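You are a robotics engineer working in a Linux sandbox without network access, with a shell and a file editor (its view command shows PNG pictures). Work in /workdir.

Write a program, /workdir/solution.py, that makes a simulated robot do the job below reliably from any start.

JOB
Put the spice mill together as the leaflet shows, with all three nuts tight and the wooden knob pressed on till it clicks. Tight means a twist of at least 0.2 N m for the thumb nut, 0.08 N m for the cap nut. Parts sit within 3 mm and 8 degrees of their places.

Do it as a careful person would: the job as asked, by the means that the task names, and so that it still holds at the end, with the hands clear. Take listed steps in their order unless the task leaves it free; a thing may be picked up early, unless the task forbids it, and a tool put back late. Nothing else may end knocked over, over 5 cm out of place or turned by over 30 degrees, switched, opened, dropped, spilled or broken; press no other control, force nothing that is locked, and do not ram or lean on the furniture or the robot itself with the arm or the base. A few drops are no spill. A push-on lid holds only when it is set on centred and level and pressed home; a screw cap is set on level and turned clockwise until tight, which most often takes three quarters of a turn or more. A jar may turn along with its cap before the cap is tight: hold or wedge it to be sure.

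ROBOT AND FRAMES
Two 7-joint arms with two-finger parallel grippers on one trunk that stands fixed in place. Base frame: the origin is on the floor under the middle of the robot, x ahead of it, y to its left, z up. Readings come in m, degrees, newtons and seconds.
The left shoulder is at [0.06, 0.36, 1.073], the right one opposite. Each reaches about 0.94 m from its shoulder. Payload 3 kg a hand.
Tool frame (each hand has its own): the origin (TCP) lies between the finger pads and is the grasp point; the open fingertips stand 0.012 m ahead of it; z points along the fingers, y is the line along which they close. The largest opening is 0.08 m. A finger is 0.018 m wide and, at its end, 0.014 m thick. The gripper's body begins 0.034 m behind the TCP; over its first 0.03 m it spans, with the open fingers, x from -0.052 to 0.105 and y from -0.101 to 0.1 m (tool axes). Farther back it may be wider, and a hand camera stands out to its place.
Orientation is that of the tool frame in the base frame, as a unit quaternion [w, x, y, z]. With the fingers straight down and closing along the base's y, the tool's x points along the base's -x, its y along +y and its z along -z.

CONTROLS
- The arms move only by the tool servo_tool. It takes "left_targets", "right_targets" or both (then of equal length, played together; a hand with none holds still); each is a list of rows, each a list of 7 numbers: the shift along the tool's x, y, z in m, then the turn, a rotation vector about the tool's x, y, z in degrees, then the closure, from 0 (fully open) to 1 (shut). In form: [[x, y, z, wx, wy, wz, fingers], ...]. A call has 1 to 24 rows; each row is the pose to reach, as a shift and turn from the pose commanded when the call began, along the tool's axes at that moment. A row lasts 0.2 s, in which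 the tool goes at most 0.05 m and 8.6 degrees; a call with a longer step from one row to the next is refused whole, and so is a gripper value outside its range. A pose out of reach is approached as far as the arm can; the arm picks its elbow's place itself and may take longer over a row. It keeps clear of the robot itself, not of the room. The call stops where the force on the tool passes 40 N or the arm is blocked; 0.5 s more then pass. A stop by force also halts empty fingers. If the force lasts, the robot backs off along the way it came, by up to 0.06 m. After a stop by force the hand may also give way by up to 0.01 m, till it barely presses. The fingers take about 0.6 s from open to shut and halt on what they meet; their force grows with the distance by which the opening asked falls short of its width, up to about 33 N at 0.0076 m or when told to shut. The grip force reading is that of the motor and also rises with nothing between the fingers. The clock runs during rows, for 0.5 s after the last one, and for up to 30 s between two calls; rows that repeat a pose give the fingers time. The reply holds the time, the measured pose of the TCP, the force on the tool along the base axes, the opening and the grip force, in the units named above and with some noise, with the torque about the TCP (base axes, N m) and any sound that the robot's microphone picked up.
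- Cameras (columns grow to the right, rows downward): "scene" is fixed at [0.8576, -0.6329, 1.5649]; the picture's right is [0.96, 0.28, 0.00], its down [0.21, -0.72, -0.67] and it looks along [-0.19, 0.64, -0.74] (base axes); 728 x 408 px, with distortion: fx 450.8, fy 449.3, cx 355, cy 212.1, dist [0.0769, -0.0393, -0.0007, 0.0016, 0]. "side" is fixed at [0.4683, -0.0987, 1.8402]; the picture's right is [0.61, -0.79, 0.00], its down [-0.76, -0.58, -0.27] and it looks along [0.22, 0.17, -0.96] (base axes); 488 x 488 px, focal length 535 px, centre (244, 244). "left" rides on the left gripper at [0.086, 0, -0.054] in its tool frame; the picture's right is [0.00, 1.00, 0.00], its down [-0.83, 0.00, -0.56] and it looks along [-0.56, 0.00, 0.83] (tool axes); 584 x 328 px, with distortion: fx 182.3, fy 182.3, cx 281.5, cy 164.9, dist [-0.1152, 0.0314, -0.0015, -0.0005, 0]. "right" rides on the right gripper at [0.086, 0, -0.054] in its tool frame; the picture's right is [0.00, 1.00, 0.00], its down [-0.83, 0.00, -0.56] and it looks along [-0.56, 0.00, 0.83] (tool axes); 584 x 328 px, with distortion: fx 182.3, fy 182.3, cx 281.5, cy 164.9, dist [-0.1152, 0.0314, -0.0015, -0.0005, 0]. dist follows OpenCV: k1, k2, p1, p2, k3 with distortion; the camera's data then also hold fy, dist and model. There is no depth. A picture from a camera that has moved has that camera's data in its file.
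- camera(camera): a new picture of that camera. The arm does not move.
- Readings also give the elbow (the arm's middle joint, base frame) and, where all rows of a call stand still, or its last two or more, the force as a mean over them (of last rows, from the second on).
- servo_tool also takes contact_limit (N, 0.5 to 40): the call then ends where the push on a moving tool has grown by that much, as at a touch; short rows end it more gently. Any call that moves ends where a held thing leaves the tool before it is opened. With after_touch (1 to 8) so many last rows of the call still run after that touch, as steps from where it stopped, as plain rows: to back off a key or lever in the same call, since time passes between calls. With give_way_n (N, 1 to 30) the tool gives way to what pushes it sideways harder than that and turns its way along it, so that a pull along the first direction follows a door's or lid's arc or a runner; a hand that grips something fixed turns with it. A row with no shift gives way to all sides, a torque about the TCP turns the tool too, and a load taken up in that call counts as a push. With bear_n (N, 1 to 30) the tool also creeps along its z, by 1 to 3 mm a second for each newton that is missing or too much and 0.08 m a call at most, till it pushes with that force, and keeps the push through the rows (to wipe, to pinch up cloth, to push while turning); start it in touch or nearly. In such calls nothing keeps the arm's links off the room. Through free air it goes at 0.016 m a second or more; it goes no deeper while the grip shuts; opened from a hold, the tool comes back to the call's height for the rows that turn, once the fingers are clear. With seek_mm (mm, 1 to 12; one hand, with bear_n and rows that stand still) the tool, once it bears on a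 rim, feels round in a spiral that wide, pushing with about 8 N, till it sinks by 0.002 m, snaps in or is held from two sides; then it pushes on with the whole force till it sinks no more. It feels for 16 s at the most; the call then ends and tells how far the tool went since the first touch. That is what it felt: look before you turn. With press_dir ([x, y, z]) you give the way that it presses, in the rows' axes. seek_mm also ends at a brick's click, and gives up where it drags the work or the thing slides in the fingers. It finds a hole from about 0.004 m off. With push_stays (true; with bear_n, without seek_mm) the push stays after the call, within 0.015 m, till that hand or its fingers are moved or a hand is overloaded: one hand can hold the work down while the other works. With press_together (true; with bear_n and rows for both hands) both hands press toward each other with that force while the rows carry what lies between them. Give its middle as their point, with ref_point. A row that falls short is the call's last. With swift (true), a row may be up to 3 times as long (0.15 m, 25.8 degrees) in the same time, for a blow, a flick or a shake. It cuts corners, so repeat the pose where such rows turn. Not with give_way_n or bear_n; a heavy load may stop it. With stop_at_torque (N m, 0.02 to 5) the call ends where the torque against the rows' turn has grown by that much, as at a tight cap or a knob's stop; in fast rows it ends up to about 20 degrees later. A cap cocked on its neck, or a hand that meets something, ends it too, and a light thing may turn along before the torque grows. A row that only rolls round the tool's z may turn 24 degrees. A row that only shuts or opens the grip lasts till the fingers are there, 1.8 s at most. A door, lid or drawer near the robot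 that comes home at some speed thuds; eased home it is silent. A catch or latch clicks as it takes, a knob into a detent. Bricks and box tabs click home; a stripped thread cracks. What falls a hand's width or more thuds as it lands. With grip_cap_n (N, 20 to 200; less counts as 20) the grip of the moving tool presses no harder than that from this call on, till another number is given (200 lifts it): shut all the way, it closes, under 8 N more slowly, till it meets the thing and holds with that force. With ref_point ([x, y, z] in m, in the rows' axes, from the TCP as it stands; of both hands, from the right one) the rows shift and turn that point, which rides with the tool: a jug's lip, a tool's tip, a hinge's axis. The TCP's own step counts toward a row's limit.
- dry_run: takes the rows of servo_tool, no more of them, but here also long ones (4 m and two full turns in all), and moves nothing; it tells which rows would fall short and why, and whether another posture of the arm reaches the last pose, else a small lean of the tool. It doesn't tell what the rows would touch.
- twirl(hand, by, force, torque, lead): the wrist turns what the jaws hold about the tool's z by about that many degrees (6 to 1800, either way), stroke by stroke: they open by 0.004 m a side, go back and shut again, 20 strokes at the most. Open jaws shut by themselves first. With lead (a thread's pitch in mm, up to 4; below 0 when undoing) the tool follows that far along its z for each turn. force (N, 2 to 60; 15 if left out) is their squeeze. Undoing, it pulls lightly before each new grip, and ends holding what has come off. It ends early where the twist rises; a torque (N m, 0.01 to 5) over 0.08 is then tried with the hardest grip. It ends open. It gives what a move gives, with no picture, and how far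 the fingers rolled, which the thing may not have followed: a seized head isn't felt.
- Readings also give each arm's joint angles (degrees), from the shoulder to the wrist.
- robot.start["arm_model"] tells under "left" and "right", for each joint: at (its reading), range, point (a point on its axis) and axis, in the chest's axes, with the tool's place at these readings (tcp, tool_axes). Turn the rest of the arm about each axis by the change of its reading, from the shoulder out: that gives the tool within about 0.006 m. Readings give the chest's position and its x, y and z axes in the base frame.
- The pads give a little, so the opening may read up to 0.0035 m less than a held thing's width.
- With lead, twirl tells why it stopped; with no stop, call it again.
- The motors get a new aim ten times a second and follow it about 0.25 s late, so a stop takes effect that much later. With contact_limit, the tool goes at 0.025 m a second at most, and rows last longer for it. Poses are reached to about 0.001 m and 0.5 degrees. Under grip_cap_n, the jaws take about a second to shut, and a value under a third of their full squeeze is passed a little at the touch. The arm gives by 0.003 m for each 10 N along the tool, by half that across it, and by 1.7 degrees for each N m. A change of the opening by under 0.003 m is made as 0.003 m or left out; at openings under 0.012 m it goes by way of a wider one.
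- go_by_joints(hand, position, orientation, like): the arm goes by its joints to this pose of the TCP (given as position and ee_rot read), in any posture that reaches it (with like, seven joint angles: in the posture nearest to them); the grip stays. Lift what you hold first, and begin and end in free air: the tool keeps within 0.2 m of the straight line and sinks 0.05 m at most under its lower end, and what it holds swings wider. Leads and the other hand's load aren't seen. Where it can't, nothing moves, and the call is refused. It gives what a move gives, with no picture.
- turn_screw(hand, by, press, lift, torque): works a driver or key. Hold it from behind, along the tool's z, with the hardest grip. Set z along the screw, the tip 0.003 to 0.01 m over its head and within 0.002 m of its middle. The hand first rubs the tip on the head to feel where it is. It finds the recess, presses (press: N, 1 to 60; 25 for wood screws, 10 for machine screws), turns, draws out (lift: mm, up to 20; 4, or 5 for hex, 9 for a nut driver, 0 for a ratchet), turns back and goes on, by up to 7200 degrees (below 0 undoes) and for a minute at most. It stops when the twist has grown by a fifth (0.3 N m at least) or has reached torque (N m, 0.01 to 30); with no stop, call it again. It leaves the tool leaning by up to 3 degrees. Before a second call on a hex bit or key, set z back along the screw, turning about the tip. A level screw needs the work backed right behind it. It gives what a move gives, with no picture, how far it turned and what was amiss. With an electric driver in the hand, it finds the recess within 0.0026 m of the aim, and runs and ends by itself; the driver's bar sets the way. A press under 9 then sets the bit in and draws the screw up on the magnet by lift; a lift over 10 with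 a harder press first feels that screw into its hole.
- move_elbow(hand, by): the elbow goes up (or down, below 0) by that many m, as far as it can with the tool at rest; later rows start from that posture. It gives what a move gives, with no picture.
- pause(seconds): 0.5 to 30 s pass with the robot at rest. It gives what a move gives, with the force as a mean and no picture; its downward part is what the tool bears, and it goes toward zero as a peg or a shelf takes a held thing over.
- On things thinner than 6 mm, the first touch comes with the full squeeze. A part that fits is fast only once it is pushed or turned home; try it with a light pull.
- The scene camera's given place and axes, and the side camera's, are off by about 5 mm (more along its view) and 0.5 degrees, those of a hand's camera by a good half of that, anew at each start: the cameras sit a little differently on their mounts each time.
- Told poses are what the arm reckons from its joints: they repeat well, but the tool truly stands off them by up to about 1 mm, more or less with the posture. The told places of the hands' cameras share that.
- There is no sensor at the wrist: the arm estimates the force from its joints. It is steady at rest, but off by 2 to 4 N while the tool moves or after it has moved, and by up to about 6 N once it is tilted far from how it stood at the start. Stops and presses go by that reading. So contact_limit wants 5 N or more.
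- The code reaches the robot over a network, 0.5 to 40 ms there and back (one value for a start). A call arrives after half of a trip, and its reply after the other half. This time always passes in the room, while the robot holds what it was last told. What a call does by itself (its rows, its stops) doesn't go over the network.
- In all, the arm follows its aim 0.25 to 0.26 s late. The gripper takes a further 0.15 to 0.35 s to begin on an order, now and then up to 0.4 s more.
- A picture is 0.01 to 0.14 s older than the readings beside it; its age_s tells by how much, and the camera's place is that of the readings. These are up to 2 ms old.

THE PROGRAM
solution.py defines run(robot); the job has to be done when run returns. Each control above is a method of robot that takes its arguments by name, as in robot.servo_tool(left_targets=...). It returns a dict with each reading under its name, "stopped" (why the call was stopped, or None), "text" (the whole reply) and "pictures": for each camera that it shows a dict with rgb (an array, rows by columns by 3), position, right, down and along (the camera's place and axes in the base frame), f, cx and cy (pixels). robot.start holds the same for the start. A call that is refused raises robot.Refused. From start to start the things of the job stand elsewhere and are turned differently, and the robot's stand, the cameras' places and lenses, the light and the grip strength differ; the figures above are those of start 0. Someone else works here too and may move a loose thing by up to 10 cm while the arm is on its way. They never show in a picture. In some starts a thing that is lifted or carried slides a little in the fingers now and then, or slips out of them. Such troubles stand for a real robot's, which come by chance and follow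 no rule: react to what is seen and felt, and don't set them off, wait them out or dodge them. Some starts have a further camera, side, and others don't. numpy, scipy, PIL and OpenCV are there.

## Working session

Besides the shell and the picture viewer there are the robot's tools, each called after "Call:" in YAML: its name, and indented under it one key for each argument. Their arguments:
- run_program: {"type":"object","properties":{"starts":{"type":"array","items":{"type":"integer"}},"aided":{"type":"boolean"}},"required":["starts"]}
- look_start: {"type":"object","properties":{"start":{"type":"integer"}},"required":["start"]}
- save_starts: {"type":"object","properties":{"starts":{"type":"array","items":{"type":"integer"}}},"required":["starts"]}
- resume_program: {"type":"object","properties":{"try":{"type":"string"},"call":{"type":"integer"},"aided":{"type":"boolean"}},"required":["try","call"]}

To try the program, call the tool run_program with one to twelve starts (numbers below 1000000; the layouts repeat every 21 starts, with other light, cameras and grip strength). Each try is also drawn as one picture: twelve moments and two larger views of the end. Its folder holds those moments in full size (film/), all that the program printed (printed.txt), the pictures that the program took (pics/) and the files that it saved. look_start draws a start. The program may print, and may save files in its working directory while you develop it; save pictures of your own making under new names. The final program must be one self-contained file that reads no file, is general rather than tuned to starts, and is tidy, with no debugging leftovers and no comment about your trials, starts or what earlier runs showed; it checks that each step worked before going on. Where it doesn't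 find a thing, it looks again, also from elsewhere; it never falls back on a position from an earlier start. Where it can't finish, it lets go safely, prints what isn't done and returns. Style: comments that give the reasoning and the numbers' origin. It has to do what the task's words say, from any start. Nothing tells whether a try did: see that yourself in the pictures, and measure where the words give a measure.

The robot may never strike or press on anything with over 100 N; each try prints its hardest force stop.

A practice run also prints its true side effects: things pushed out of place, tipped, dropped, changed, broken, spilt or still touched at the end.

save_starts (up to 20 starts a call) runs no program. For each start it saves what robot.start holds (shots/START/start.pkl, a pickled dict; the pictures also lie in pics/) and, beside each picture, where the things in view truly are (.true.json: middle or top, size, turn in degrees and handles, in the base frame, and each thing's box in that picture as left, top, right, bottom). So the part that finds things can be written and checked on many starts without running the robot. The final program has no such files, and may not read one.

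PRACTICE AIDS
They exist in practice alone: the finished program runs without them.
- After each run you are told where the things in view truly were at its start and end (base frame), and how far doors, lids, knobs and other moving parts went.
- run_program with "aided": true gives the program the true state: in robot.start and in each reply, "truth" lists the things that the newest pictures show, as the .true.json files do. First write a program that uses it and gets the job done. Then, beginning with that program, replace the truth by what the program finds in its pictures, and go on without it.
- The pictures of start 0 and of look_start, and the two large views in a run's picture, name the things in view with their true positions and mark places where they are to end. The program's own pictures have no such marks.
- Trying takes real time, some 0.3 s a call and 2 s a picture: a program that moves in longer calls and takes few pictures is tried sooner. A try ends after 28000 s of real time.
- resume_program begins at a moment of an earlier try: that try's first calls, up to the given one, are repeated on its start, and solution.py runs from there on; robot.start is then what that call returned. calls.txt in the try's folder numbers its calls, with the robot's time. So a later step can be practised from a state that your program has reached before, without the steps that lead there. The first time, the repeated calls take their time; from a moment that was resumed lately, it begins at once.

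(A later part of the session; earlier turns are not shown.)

```bash
cd /workdir && cat src/j_job.py
```

```text
def spiral(step, rings):
    """Offsets round a point, nearest first."""
    return [heading(360 * (k + 0.5 * ring) / (6 * ring)) * step * ring for ring in range(1, rings + 1) for k in range(6 * ring)]


class Job(Hands):
    """The steps of the leaflet."""

    def draw_case(self):
        """Nuts are turned by the upright left hand, which reaches 795 mm from its shoulder. While a stud stands farther off,
        slide the case nearer by the wall beside the drawer's slot: pulled higher up, it would tip."""
        def reach(shift):
            hovers = self.case.pose([[STUDS[0], 0, 216], [STUDS[1], 0, 216], [0, 0, 248]])
            return max(stretch(self.arms[0].shoulder, Pose(point + shift, pointing(0))) for point in hovers)

        for _ in range(3):
            if reach(0) < 714:
                return
            case, fixed = self.case.pose, cKDTree(self.cloud(self.case, *self.movable()))
            plate, out = case(CASE.skin[CASE.skin[:, 2] < 30]), -case.R[:, 1]
            shifts = (heading(way) * by for by in range(6, 130, 3) for way in (160, 170, 150, 180, 190, 200))
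            shift = next((shift for shift in shifts if reach(shift) < 709 and fixed.query(plate + shift)[0].min() > 5), None)
            if shift is None:
                break
            # At these tilts the fingers get so far into the slot, under its upper edge.
            pinch = [case @ Pose([x, depth - 52, 30.7], pointing(90, tilt)) for x in (-45.4, 45.4) for tilt, depth in ((55, 8), (50, 6))]
            options = [(0, arm, 56, [tool, tool.shifted(shift), tool.shifted(shift + out * 30)]) for arm in self.arms for tool in pinch]
            arm, _, grip = self.open_way(self.case, options, np.vstack([plate + shift * share for share in (0.3, 0.6, 1, 1.3)]), out)
            self.note("draw", arm, shift, 0, grip)
            arm.fingers(56)
            self.travel(arm, (case @ grip).shifted(out * 45 + Z * 20), case @ grip, (case @ grip).shifted(shift + out * 45))
            self.see_case(arm.look())
            grip = self.case.pose @ grip
            if arm.move(grip.shifted(out * 30), grip, step=5, contact_limit=7):
                # The case takes 14 N or more to slide, and lags by the arm's give. A slight lift takes some weight off it.
                arm.fingers(0)
                if arm.move(grip.shifted(Z * 1.5), step=1, contact_limit=15):
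                    arm.move(grip.shifted(shift + 5 * unit(shift) + Z * 1.5), step=2, contact_limit=33)
                arm.fingers(56)
                self.note("drawn", arm, shift, arm.pose.p - grip.p)
                self.move_case(self.case.pose.shifted((arm.pose.p - grip.p) * [1, 1, 0] - 2 * unit(shift)))
            arm.withdraw(out * 30)
            arm.withdraw(out * 15 + Z * 20)
            self.see_case(self.overlook(arm, 60), 12)
        if reach(0) >= 714:
            raise Mishap("the case stands too far off")

    def gauge(self, arm, level):
        """Find how far the shaft has slid down in the fingers, which pictures show poorly: stand it on the point level."""
        tool = Pose(level, (arm.pose @ arm.held).R) @ arm.held.inverse()
        above = tool.shifted(Z * 45)
        arm.move(arm.pose.shifted(Z * (above.p[2] - arm.pose.p[2])), above, step=5, contact_limit=10)
        slid = self.lower(arm, tool)
        self.note("gauge", arm, slid)
        arm.held = arm.pose.inverse() @ (arm.pose @ arm.held).shifted(-Z * slid)
        arm.move(arm.pose.shifted(Z * 30))

    def feel_in(self, arm, goal, level=None):
        """Lower the held part to goal. Where it catches, try again a little to the side or, if it is keyed, turned.
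        With level, a flat place near by, first make sure that it has not just slid in the fingers."""
        part = arm.load
        tool = goal.shifted(Z * part.short) @ arm.held.inverse()
        lift = 13 if part.shape is KNOB else 2  # the crank's end springs back up
        rings = 5 if part.taken_from.lean > 12 else 3  # a shaft that was taken from the table may lean in the fingers
        over, lowest, trials = part.entry + 2 - part.short - lift, np.inf, [(np.zeros(3), 0)]
        for _ in range(100):
            offset, spin = trials.pop(0)
            aim = tool.turned(Z, spin, goal.p).shifted(offset)
            arm.settle(aim.shifted(Z * (over + lift)), 0.5)
            over = self.lower(arm, aim)
            self.note("insert", arm, part, over + part.short, offset, spin)
            if part.shape is KNOB and offset.any() and over < -1.7:
                break  # the crank doesn't hold it back: it has gone down beside the pin
            if over < 0.6 * (part.ledge - part.short):
                return
            if level is not None:
                self.gauge(arm, level)
                return self.feel_in(arm, goal)
            if over < lowest - 3:
                # The fits leave half a millimetre all round, which steps of 0.9 mm can't miss.
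                keyed = part.shape in (CONE, CRANK) and over + part.short < part.ledge + 6
                lowest, trials = over, [(offset, spin + by) for by in (10, -10, 20, -20, 30) if keyed] + [(offset + by, spin) for by in spiral(0.9, rings)]
            arm.move(arm.pose.shifted(Z * lift))
            if not trials:
                break
        raise Mishap(f"the {part.name} does not go onto its place")

    def mount(self, part):
        """Bring part down the shaft, a stud or the crank's pin to its seat."""
        if part.seated:
            return
        goal = self.case.pose @ self.seat_of(part)
        if part.shape is CRANK:
            goal = min((goal.turned(Z, spin) for spin in (0, -60, 60)), key=lambda goal: self.fence(goal)[0])
        plan = self.fetch(part, goal.shifted(Z * part.short))
        arm = plan.arm
        tool = plan.goal @ arm.held.inverse()
        hover = tool.shifted(Z * (part.entry + 8 - part.short))
        self.travel(arm, hover.shifted(Z * 16), tool)
        arm.move(hover, step=5, contact_limit=7)
        self.sight(arm)
        # Of all the turns at which the part fits, take the nearest to how it is held.
        seat = self.case.pose @ self.seat_of(part)
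        spin = (arm.pose @ arm.held).yaw - seat.yaw
        self.feel_in(arm, seat.turned(Z, spin - wrap(spin, 60 if part.shape is CRANK else part.period)),
                     self.case.pose([0, -41, 84]) if part.shape is SHAFT else None)
        self.release(arm)
        self.inspect(arm, part, 0.45)
        if not part.seated:
            raise Mishap(f"the {part.name} is not down on its place")
        if part.shape is CONE:
            self.parts["shaft"].pose = Pose.upright(self.parts["shaft"].pose.p, part.pose.yaw)

    def slide_in(self, drawer):
        """Slide the drawer most of the way into its slot."""
        def tool(across, out, up, tip=0):
            return self.case.pose @ drawer.seat.shifted([across, -out, up]).turned(X, tip) @ arm.held.inverse()

        if drawer.seated:
            return
        case = self.case.pose
        lane = np.vstack([(case @ drawer.seat.shifted(-Y * out))(DRAWER.skin) for out in (120, 92, 52)])
        self.clear_way(lane, drawer)
        arm = self.fetch(drawer, case @ drawer.seat.shifted(-Y * 14), -case.R[:, 1], lane).arm
        self.travel(arm, tool(0, 90, 12), tool(0, 90, 0), tool(0, 0, 0))
        self.sight(arm)
        # The slot is hardly 1.5 mm higher than the drawer, so its far end, tipped down by a degree, rides in on the base plate.
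        for across, up in ((0, 0), (0.9, 0), (-0.9, 0), (0, -1), (0, 1), (1.8, 0), (-1.8, 0), (1, -1), (-1, -1), (1, 1), (-1, 1), (0, 2), (0, -2)):
            arm.settle(tool(across, 86, up + 0.8, -1), 0.5)
            entered = arm.move(tool(across, 72, up + 0.8, -1), step=2.5, contact_limit=6)
            self.note("slide", arm, drawer, entered, across, up)
            if arm.lost:
                raise Mishap("the drawer was lost")
            # The fingers stand 10 mm ahead of the drawer's front panel, so they let go 14 mm out.
            for _ in range(3 * entered):
                if arm.move(tool(across, 14, up + 0.2), step=4, contact_limit=7):
                    break
            self.note("slid", arm, drawer, (self.case.pose @ drawer.seat).inverse()((arm.pose @ arm.held).p))
            if flat(arm.pose.p - tool(across, 14, 0).p) < 20:
                drawer.seated = True
                return self.release(arm, -case.R[:, 1], 40)
        arm.move(tool(0, 90, 2), step=4, contact_limit=10)
        raise Mishap("the drawer does not go into its slot")

    def push_home(self, drawer):
        """Push the drawer's front panel, on both sides of its knob, until the case stops it."""
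        into, touch = self.case.pose.R[:, 1], drawer.seat @ Pose([0, -25.5, 36], pointing(90, 45))
        arm = min(self.arms, key=lambda arm: strain(arm, self.case.pose @ touch) + 5 * (arm not in self.working))
        arm.fingers(36)
        self.travel(arm, (self.case.pose @ touch).shifted(-into * 50), self.case.pose @ touch)
        self.see_case(arm.look())
        home = self.case.pose @ touch
        for _ in range(3):
            arm.move(home.shifted(into * 3), step=3, contact_limit=6)
            out = (home.p - arm.pose.p) @ into
            self.note("pushed", arm, drawer, out)
            arm.move(arm.pose.shifted(-into * 8))
            if out < 1.5:
                break
        drawer.pose = (self.case.pose @ drawer.seat).shifted(-into * max(out, 0))
        arm.withdraw(-into * 20)
        if out > 2.5:
            raise Mishap("the drawer is not home")

    def over_nut(self, nut, toward, alone=True):
        """Bring the upright left hand's open fingers round nut, with the camera toward that bearing."""
        arm = self.arms[0]
        arm.fingers(36)
        tool = Pose(nut.pose([0, 0, 17]), pointing(toward))
        (self.travel if alone else self.go)(arm, tool.shifted(Z * 43), tool)
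        self.see_case(arm.look())
        self.confirm(arm, nut, 2.5)
        tool = Pose(nut.pose([0, 0, 17]), tool.R)
        if not arm.move(tool, step=5, contact_limit=7):
            raise Mishap(f"the fingers did not get round the {nut.name}")
        arm.settle(tool, 0.4)
        return arm

    def run_down(self, arm, nut, least, stroke):
        """Turn nut down its thread, 6 turns of 1 mm, until the twist has twice in a row passed least (N m)."""
        upright, stops, begun = arm.pose.R, 0, nut.turned
        while stops < 2 or nut.turned < 1800:
            if stops > 3 or nut.turned > max(begun, 2160) + 2400:
                raise Mishap(f"the {nut.name} does not come tight")
            # A third more than least is asked, and a tenth more if the grip or the crank's hexagon won't bear that.
            # While the nut runs freely a light squeeze does, which drags the mill about less.
            arm.reply = self.robot.twirl(hand=arm.name, by=float(np.clip(2050 - nut.turned, 90, stroke)), lead=1.0,
                                         force=15 if nut.turned < 2000 else 60, torque=least * (1.35 if nut.turned < 3300 else 1.1))
            self.note("twirl", arm, nut.turned)
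            stops = stops + 1 if "torque asked" in str(arm.reply["stopped"]) else 0
            nut.turned += max(arm.reply.get("fingers rolled", 0), 10)
            nut.pose = Pose([*nut.pose.p[:2], TABLE + nut.seat.p[2] + max(6 - nut.turned / 360, 0)])
            arm.move(Pose(nut.pose([0, 0, 17]), upright), contact_limit=10)
        arm.withdraw(Z * 45)

    def tighten_thumb_nut(self, nut):
        self.run_down(self.over_nut(nut, bearing(nut.pose.p - self.arms[0].shoulder) + 130), nut, 0.2, 900)

    def fence(self, crank):
        """The cost and the pose of the right hand round the end of a crank at that pose. Its wrist bends best
        at 45 degrees to the line from its shoulder, and up to 24 degrees off the crank its fingertips clear the bar."""
        shoulder = self.arms[1].shoulder
        poses = {skew: Pose.upright(crank([85, 0, -2]), crank.yaw + skew) @ Pose(X * 5, pointing(0, -55)) for skew in range(-24, 25, 4)}
        return min(((abs(wrap(pose.yaw - bearing(shoulder - crank.p) - 45)) / 5 + abs(skew) / 10 + max(stretch(shoulder, pose) - 690, 0), pose)
                    for skew, pose in poses.items()), key=lambda option: option[0])

    def tighten_cap_nut(self, cap):
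        """The shaft would turn along with the cap nut, so the right hand has the crank's end between its fingers.
        It comes from the side and low: until the cap nut is down, that end hangs by up to 19 mm."""
        right, crank = self.arms[1], self.parts["crank"]
        right.fingers(70)
        self.find_crank(right)
        fence = self.fence(crank.pose)[1]
        out = heading(fence.yaw)
        self.travel(right, fence.shifted(out * 25 + Z * 40), fence)
        if not right.move(fence, step=5, contact_limit=7):
            raise Mishap("the fingers did not get round the crank")
        right.fingers(26)
        self.note("fenced", right)
        self.working = list(self.arms)
        # Strokes of a quarter turn keep the two hands' cameras apart.
        self.run_down(self.over_nut(cap, fence.yaw + 225, alone=False), cap, 0.08, 90)
        right.fingers(50)
        right.withdraw(out * 40)

    def aim(self, crank):
        """Carry the crank's end, by its pin or its knob, round until it points along the bridge, as on the leaflet."""
        def grasped(hold, by=0.0):
            return crank.pose.turned(Z, by) @ hold.tool

        knob = self.parts["knob"]
        self.find_crank(self.working[0])
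        by, cloud = wrap(self.case.pose.yaw - crank.pose.yaw), self.cloud(crank, knob)
        width, height = (25.8, 41) if knob.seated else (5.9, 27)
        holds = [hold for toward in ALL_ROUND for hold in pinches(width, (85, 0, height), (35, 25), [0], toward)]
        cost, arm, hold = min(((hold.cost + max(effort(arm, grasped(hold, angle), width + 16, cloud) for angle in (0, by / 2, by)), arm, hold)
                               for arm in self.arms for hold in holds), key=lambda option: option[0])
        self.note("aim", arm, by, cost)
        if cost == np.inf:
            raise Mishap("no hand can get at the crank")
        for tolerance in (1.3, 1.3, 2, 4):  # 1.3 degrees are 2 mm at the knob
            arm.fingers(width + 16)
            self.travel(arm, grasped(hold).shifted(Z * 35), grasped(hold), grasped(hold, by))
            self.see_crank(self.see_case(arm.look()), 5)
            by = wrap(self.case.pose.yaw - crank.pose.yaw)
            self.note("aim", by)
            if abs(by) < tolerance:
                return
            if not arm.move(grasped(hold), step=5, contact_limit=7):
                raise Mishap("the fingers did not get round the crank's end")
            arm.fingers(0)
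            # The shaft lags by the 10 degrees of slack in the crank's hexagon; going past the mark and back lines it up too.
            stops = [0, by - 10, by + 10, by] if abs(by) > 6 else [0, by]
            arm.play([grasped(hold, angle) for a, b in zip(stops, stops[1:]) for angle in np.linspace(a, b, int(abs(b - a) / 3) + 2)[1:]], contact_limit=15)
            arm.settle(grasped(hold, by), 0.4)
            self.turn_crank(crank.pose.turned(Z, wrap(arm.winding(arm.pose) - arm.winding(grasped(hold)))))
            self.note("aimed", arm)
            arm.fingers(width + 16)
            arm.withdraw(Z * 35)
        raise Mishap("the crank does not stay where it is turned")

    def set_knob(self, knob):
        """Turn the crank to its place and put the knob on. The knob and its shadow hide the pin, so that is measured beforehand."""
        if knob.pose is not None and not self.over_seat(knob):
            self.aim(self.parts["crank"])
        self.arms[0].heard = self.arms[1].heard = ""
        self.mount(knob)

    def press(self, knob):
        """Press on the knob's top with the shut fingertips until it clicks; in a grip it would slide first."""
        crank, arm = self.parts["crank"], self.arms[1]
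        arm.fingers(0)
        self.find_crank(arm)
        # The tilted fingertips' lowest edge lies along the crank, because the knob's top leans out by 6 mm as the crank gives.
        touch, outward = on_edge(knob.pose([0, 0, 38]), pointing(crank.pose.yaw + 90, 25)), crank.pose.R[:, 0]
        self.travel(arm, touch.shifted(Z * 15), touch)
        arm.move(touch.shifted(Z * 2), step=5, contact_limit=7)
        way = [touch.shifted(outward * min(depth / 2, 6) - Z * depth) for depth in range(0, 34, 2)]
        for force in (22, 30, 34):
            if not any("snap" in each.heard for each in self.arms):
                arm.play(way, contact_limit=force)
                self.note("press", arm, arm.pose.p - touch.p)
                arm.move(way[6], touch.shifted(Z * 2), step=3)
        arm.withdraw(Z * 30)
        if not any("snap" in each.heard for each in self.arms):
            raise Mishap("the knob did not click")

    def let_go(self):
        """Put back what is held, take note of what was lost, and lift the open hands."""
        for arm in list(self.working):
            arm.reply = self.robot.pause(seconds=0.5)
            part = arm.load
            if part and not arm.lost:
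                if part.shape is SHAFT and part.taken_from.lean < 12:
                    self.travel(arm, part.taken_from.shifted(Z * 50) @ arm.held.inverse())
                    self.confirm(arm, self.parts["holder"], 8)
                    self.feel_in(arm, Pose(self.parts["holder"].pose([0, 0, 7]), part.taken_from.R), self.parts["holder"].pose([18, 0, 26]))
                    self.release(arm)
                else:
                    self.set_down(arm, part.taken_from)
                part.astray = True
                continue
            if part:
                arm.load, part.pose, part.astray = None, arm.pose @ arm.held, True
                if not self.over_seat(part):
                    part.pose = None
            arm.fingers(arm.width + 8)
            if arm.pose.p[2] < 1000:
                arm.withdraw(Z * 45)

    def attempt(self, step, *things):
        """Do a step. After a mishap, look the table over anew and try again."""
        self.arms[0].stalls = self.arms[1].stalls = 0
        for self.setbacks in range(8):
            try:
                if self.setbacks:
                    self.let_go()
                if self.setbacks or self.ground is None:
                    self.survey()
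                step(*things)
                return True
            except (Mishap, self.robot.Refused, ValueError) as mishap:
                self.note("mishap", mishap)
                print(f"setback: {mishap}")
        return False

    def steps(self):
        """What is to be done, in the leaflet's order: a description, a method and its arguments."""
        part = self.parts
        yield "bring the case within reach", self.draw_case
        yield "slide the drawer in", self.slide_in, part["drawer"]
        yield "push the drawer home", self.push_home, part["drawer"]
        for name in ("shaft", "cone", "ring", "hopper", "bridge", "bush", "thumb nut", "second thumb nut"):
            yield f"mount the {name}", self.mount, part[name]
        for name in ("second thumb nut", "thumb nut"):
            yield f"tighten the {name}", self.tighten_thumb_nut, part[name]
        for name in ("spacer", "crank", "cap nut"):
            yield f"mount the {name}", self.mount, part[name]
        yield "tighten the cap nut", self.tighten_cap_nut, part["cap nut"]
        yield "set the knob on", self.set_knob, part["knob"]
        yield "press the knob home", self.press, part["knob"]
        yield "turn the crank along the bridge", self.aim, part["crank"]

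    def finish(self):
        """Leave with empty hands, clear of the table."""
        for _ in range(3):
            try:
                self.let_go()
                return [self.park(arm) for arm in list(self.working)]
            except (Mishap, self.robot.Refused) as mishap:
                print(f"setback: {mishap}")


def run(robot):
    job = Job(robot)
    steps = list(job.steps())
    while steps and job.attempt(*steps[0][1:]):
        job.note("done", steps[0])
        steps.pop(0)
    job.finish()
    print("not done: " + "; ".join(step[0] for step in steps) if steps else "the spice mill is put together")
```

```bash
cd /workdir && cat src/b_models.py src/g_bench.py; cat t35.py t36.py
```

```text
def lathe(*profile):
    """Pieces of a turned body from (diameter, height) pairs, bottom to top."""
    return [Round(d0, z0, z1, d1) for (d0, z0), (d1, z1) in zip(profile, profile[1:]) if z1 > z0]


def bore(diameter, z0, z1, top=None, at=(0, 0)):
    return Round(diameter, z0 - 0.01, z1 + 0.01, top, at, cut=True)


TABLE = 740.0
STUDS = (-50.0, 50.0)
CASE = Shape(box(-74.5, 74.5, -64.5, 64.5, 0, 14), box(-63, 63, -52, 52, 14, 84),
             box(-27.9, 27.9, -52.01, 40, 14, 52.6, cut=True), Round(62, 84, 93), hexagon(46.1, 84, 93.01, cut=True),
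             bore(34, 60, 84), Round(16, 60, 80), bore(10, 60, 80),
             *(Round(d, z0, z1, at=(x, 0)) for x in STUDS for d, z0, z1 in ((11.8, 84, 140), (5.6, 140, 160))), step=2)
HOLDER = Shape(box(-30, 30, -30, 30, 0, 26), bore(10, 7, 26), step=1.5)
SHAFT = Shape(Round(9.4, 0, 19), Round(16, 19, 23), Round(10.8, 23, 40.6), Round(9.4, 40.6, 110.5),
              Round(8.5, 110.5, 120.8), Round(5.6, 120.8, 130.5))
SHAFT_TOP = Shape(Round(9.4, 106, 110.5), hexagon(7.9, 110.5, 120.8), Round(5.6, 120.8, 130.5), step=0.4)
DRAWER = Shape(box(-26, 26, 0, 83, 0, 36), box(-22.7, 22.7, 3.5, 80.2, 1.5, 36.01, cut=True),
               box(-29.5, 29.5, -8.8, 0, 0, 43), box(-7.9, 7.9, -25.5, -16.2, 19, 24), step=2)
CONE = Shape(Round(29, 0, 24, 20.5), hexagon(10.6, -0.01, 24.01, cut=True), step=0.8)
RING = Shape(hexagon(44.6, 0, 21.3), bore(34.4, 0, 21.3, 33.3))
HOPPER = Shape(Round(59.6, 0, 12), Round(59.6, 12, 41.7, 82.3), bore(53.4, 12, 41.7, 76.1), bore(40.7, 0, 12), step=2)
BRIDGE = Shape(box(-62.8, 62.8, -13, 13, 0, 10), bore(17, 0, 10), *(bore(7.2, 0, 10, at=(x, 0)) for x in STUDS))
BUSH = Shape(Round(15.5, 0, 10), Round(23.8, 10, 20), bore(10.1, 0, 20))
NUT = Shape(Round(15.5, 0, 5), Round(26.8, 5, 15), bore(6.4, 0, 15))
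SPACER = Shape(Round(27.8, 0, 12), bore(10.4, 0, 12))
CRANK = Shape(Round(24.3, 0, 10), box(0, 85, -6.2, 6.2, 0, 8.3), Round(19.5, 0, 10, at=(85, 0)),
              Round(5.5, 10, 26, at=(85, 0)), hexagon(8.6, -0.01, 10.01, cut=True))
CAP = Shape(*lathe((26.2, 0), (26.2, 16), (21.6, 19.3), (10, 21)))
KNOB = Shape(*lathe((18.8, 0), (18.8, 17), (25.8, 21.5), (25.8, 30.5), (21, 32.5), (12, 34)))
LEAFLET, LEAFLET_LEAN = Shape(box(-210, 210, 0, 4, 0, 306), step=5), 30

FINGER = Shape(box(-9, 9, 0, 14.5, -9, 12), box(-10, 10, 2, 20, -22, -6), box(-11, 11, 6, 27, -36, -18), step=3)
PALM = Shape(box(-20, 20, -101, 101, -60, -34), step=8)
CAMERA = Pose([86, 0, -54], np.c_[[0, 1, 0], [-0.8271, 0, -0.5621], [-0.5621, 0, 0.8271]])


def hand_pieces(width):
    return [(PALM, Pose()), (FINGER, Pose(Y * width / 2)), (FINGER, Pose.upright(-Y * width / 2, 180))]


class Mishap(Exception):
    """A step went wrong in a way that another attempt may put right."""


class Bench:
    """What stands on the table, and the arms' moves among it."""

    def __init__(self, robot):
        self.robot, self.parts = robot, make_parts()
        self.arms, self.case = [Arm(robot, "left"), Arm(robot, "right")], self.parts["case"]
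        self.working = list(self.arms)  # the arms that are not parked

    def standing(self, *but):
        return [part for part in self.parts.values() if part.pose is not None and part not in but]

    def loose(self, *but):
        return [part for part in self.standing(*but) if part.holds and not part.seated]

    def movable(self, *but):
        """The loose parts that can be set aside: the shaft can't stand by itself."""
        return self.loose(*but, self.parts["shaft"])

    def cloud(self, *but):
        """Points all over the things. One that was taken and is now astray may be anywhere, but most likely at its seat."""
        unseen = [part for part in self.parts.values() if part.pose is None and part.astray and part.taken_from and part not in but]
        return np.vstack([np.zeros((0, 3)), *(part.pose(part.shape.skin) for part in self.standing(*but)),
                          *((self.case.pose @ self.seat_of(part))(part.shape.skin) for part in unseen)])

    def hiding(self, part, within=np.inf):
        """The neighbours that may hide some of part."""
        return [(other.shape, other.pose) for other in self.standing(part) if within == np.inf or flat(other.pose.p - part.pose.p) < within]

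    def seat_of(self, part):
        """Where part belongs, in the case's axes. Cone and crank are keyed to the shaft, and the knob goes with the crank."""
        if part.shape is KNOB and self.parts["crank"].seated:
            return self.case.pose.inverse() @ self.parts["crank"].pose @ Pose([85, 0, 10])
        if part.shape in (CONE, CRANK) and self.parts["shaft"].seated:
            return part.seat.turned(Z, wrap(self.parts["shaft"].pose.yaw - self.case.pose.yaw, 60))
        return part.seat

    def over_seat(self, part):
        return part.entry > 0 and flat(part.pose.p - self.case.pose(self.seat_of(part).p)) < 10 and part.pose.p[2] > TABLE + 50

    def move_case(self, pose):
        """Take a new pose of the case; what is mounted on it goes along."""
        before, self.case.pose = self.case.pose, Pose.upright(pose.p, pose.yaw)
        for part in self.standing():
            if part.seated:
                part.pose = self.case.pose @ before.inverse() @ part.pose

    def clearance(self, arm, tool, cloud):
        """The least gap between the hand with its load, at tool, and the points of cloud. A loose part may have been
        moved meanwhile, so the table counts as 30 mm higher; the load may have slid down, so it counts as 15 mm longer."""
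        cloud, boxes = cloud[cloud[:, 2] > tool.p[2] - 150], hand_boxes(arm.width)
        least = min(headroom(tool, boxes) - 30, gap(tool, boxes, cloud), wrist_gap(arm, tool, cloud))
        if arm.load:
            shape, pose = arm.load.shape, tool @ arm.held
            least = min(least, pose(shape.points)[:, 2].min() - TABLE - 30, gap(pose, np.array([[shape.low - Z * 15, shape.high]]), cloud))
        return least

    def route(self, arm, start, goal):
        """The stations from start to goal: up, across at the lowest level that clears everything by 15 mm, and down."""
        cloud = self.cloud(arm.load)
        for level in range(int(min(start.p[2], goal.p[2])), 1120, 15):
            a, b = (pose.shifted(Z * max(0, level - pose.p[2])) for pose in (start, goal))
            if all(self.clearance(arm, tool, cloud) >= 15 for tool in arm.drawn_in(a, b)):
                break
        return [pose for before, pose in zip((start, a, b), (a, b, goal)) if np.linalg.norm(pose.p - before.p) + pose.angle_to(before) > 0.5]

    def aloft(self, arm, pose):
        """pose, raised to where a move by the joints clears the mill and the leaflet: it may sink by 50 mm and stray by 200."""
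        pose = pose.shifted(Z * max(0, 1070 - pose.p[2]))
        while pose.p[0] > 760 or stretch(arm.shoulder, pose) > 690:
            pose = pose.shifted(-10 * heading(bearing(pose.p - arm.shoulder)))
        return pose

    def follow(self, arm, goal):
        """Take the route to goal; False if the arm fell short."""
        stations = self.route(arm, arm.pose, goal)
        arrived = arm.move(*stations)
        if arm.lost or stations and arm.reply["stopped"]:
            raise Mishap(f"the {arm.name} arm was held up on its way, or lost its load")
        return arrived

    def go(self, arm, goal, *then):
        """Bring the tool to goal, in a posture from which it can go on through then. Straight moves let
        the elbow wander and may wind the wrist up to its stops; a move by the joints puts that right.
        That move goes high, so with a load it is made only if there is no other way."""
        joints = arm.read("joint angles")
        wound = abs(joints[2]) > 60 or abs(joints[4]) > 110 or then and (abs(joints[2]) > 45 or abs(joints[4]) > 100 or joints[5] < 0)
        if wound and not arm.load or not arm.can(*self.route(arm, arm.pose, goal), *then) or not self.follow(arm, goal):
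            self.note("unwind", arm, joints)
            self.follow(arm, self.aloft(arm, arm.pose))
            if not arm.unwind(self.aloft(arm, goal)):
                arm.unwind(Pose([620, 200 * arm.side, 1100], goal.R))
            self.note("unwound", arm, arm.read("joint angles"))
            if not self.follow(arm, goal):
                arm.stalls += 1
                raise Mishap(f"the {arm.name} arm fell short")

    def travel(self, arm, goal, *then):
        """As go, with the other arm out of the way."""
        for other in [other for other in self.working if other is not arm]:
            self.park(other)
        self.working = [arm]
        self.go(arm, goal, *then)

    def park(self, arm):
        """Take the arm off the table, to its own side."""
        toward = np.clip(arm.winding(arm.pose) * arm.side, 70, 180) * arm.side
        self.go(arm, Pose([610, 430 * arm.side, 1090], pointing(toward)))
        self.working = [other for other in self.working if other is not arm]
import sys,glob,time,re
exec(open('lib.py').read()); exec(open('dv.py').read().split('import builtins')[0])
for d in sorted(glob.glob('runs/039*')+glob.glob('runs/04*')):
    T={k:Pose(a,b) for k,(a,b,c) in pickle.load(open(d+'/v001_truth.pkl','rb')).items()}
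    H=T.get('holder') or Pose(T['shaft'].p-Z*7,T['shaft'].R); H=Pose([*H.p[:2],TABLE],H.R); out=[]
    for f in sorted(glob.glob(d+'/v*_confirm_shaft.pkl'))[-3:]:
        v=loadv(f); S=Pose(v.meta[1],v.meta[2]); pads=unit(v.tool.R[:,1]*[1,1,0]); fw=np.cross(pads,Z)
        p,q=fit([v],HOLDER,H.shifted([1,1,0]),on_top(4,4),[(SHAFT,S)])
        out.append(f"H {(p.p-H.p)@fw:4.1f} {(p.p-H.p)@pads:4.1f} q{q:.2f} S-H {(S.p-p.p)@fw:4.1f} {(S.p-p.p)@pads:4.1f}")
    print(d[5:],' | '.join(out))
import sys,glob,time,re,collections
exec(open('lib.py').read()); exec(open('dv.py').read().split('import builtins')[0])
P=make_parts(); ORD=['shaft','cone','ring','hopper','bridge','bush','thumb nut','second thumb nut','spacer','crank','cap nut','knob']
R=collections.defaultdict(list)
for d in sorted(glob.glob('runs/039*')+glob.glob('runs/04*')):
    if d.endswith('040_start129'): continue
    seen={}; fs=sorted(glob.glob(d+'/v*_inspect_*.pkl')); prev=None
    cs=sorted(glob.glob(d+'/v*_sight_shaft.pkl')); m=loadv(cs[-1]).meta; C=Pose(m[3],m[4])
    for f in fs:
        v=loadv(f); n=v.meta[0]; pose=Pose(v.meta[1],v.meta[2])
        C,_=fit([v],CASE,C,on_top(3,2),[(P[k].shape,seen[k]) for k in seen])
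        hid=[(CASE,C)]+[(P[k].shape,seen[k]) for k in seen if k!=n]
        def test(n,v,hid,yaw):
            part=P[n]; rest=Pose.upright(C(part.seat.p)+Z*{NUT:6,CAP:6}.get(part.shape,0),yaw); side=unit(np.cross(Z,rest.p-v.camera.p)); o=[]
            for extra in ([],[("slide",side,1.5)]):
                fr=[("spin",Z,30)]*(part.shape is RING)+extra
                p,q=fit([v],part.shape,rest,[("slide",Z,3),*fr],hid); p2,q2=fit([v],part.shape,rest.shifted(Z*6),[("slide",Z,14),*fr],hid)
                o.append(q2 if q2>q+0.08 else q)
            return o
        if n not in('crank','knob'): R[n].append(test(n,v,hid,pose.yaw))
        seen[n]=pose; i=ORD.index(n)+1
        if i<len(ORD) and ORD[i] not in('crank','knob'): R['no '+ORD[i]].append(test(ORD[i],v,[(CASE,C)]+[(P[k].shape,seen[k]) for k in seen],C.yaw))
for k in sorted(R):
    a=np.array(R[k]); s=np.sort(a,0); e=s[-4:] if k.startswith('no ') else s[:5]
    print(f"{k:20s}",len(a),'old',e[:,0].round(2),'new',e[:,1].round(2),'median',np.median(a,0).round(2))
```

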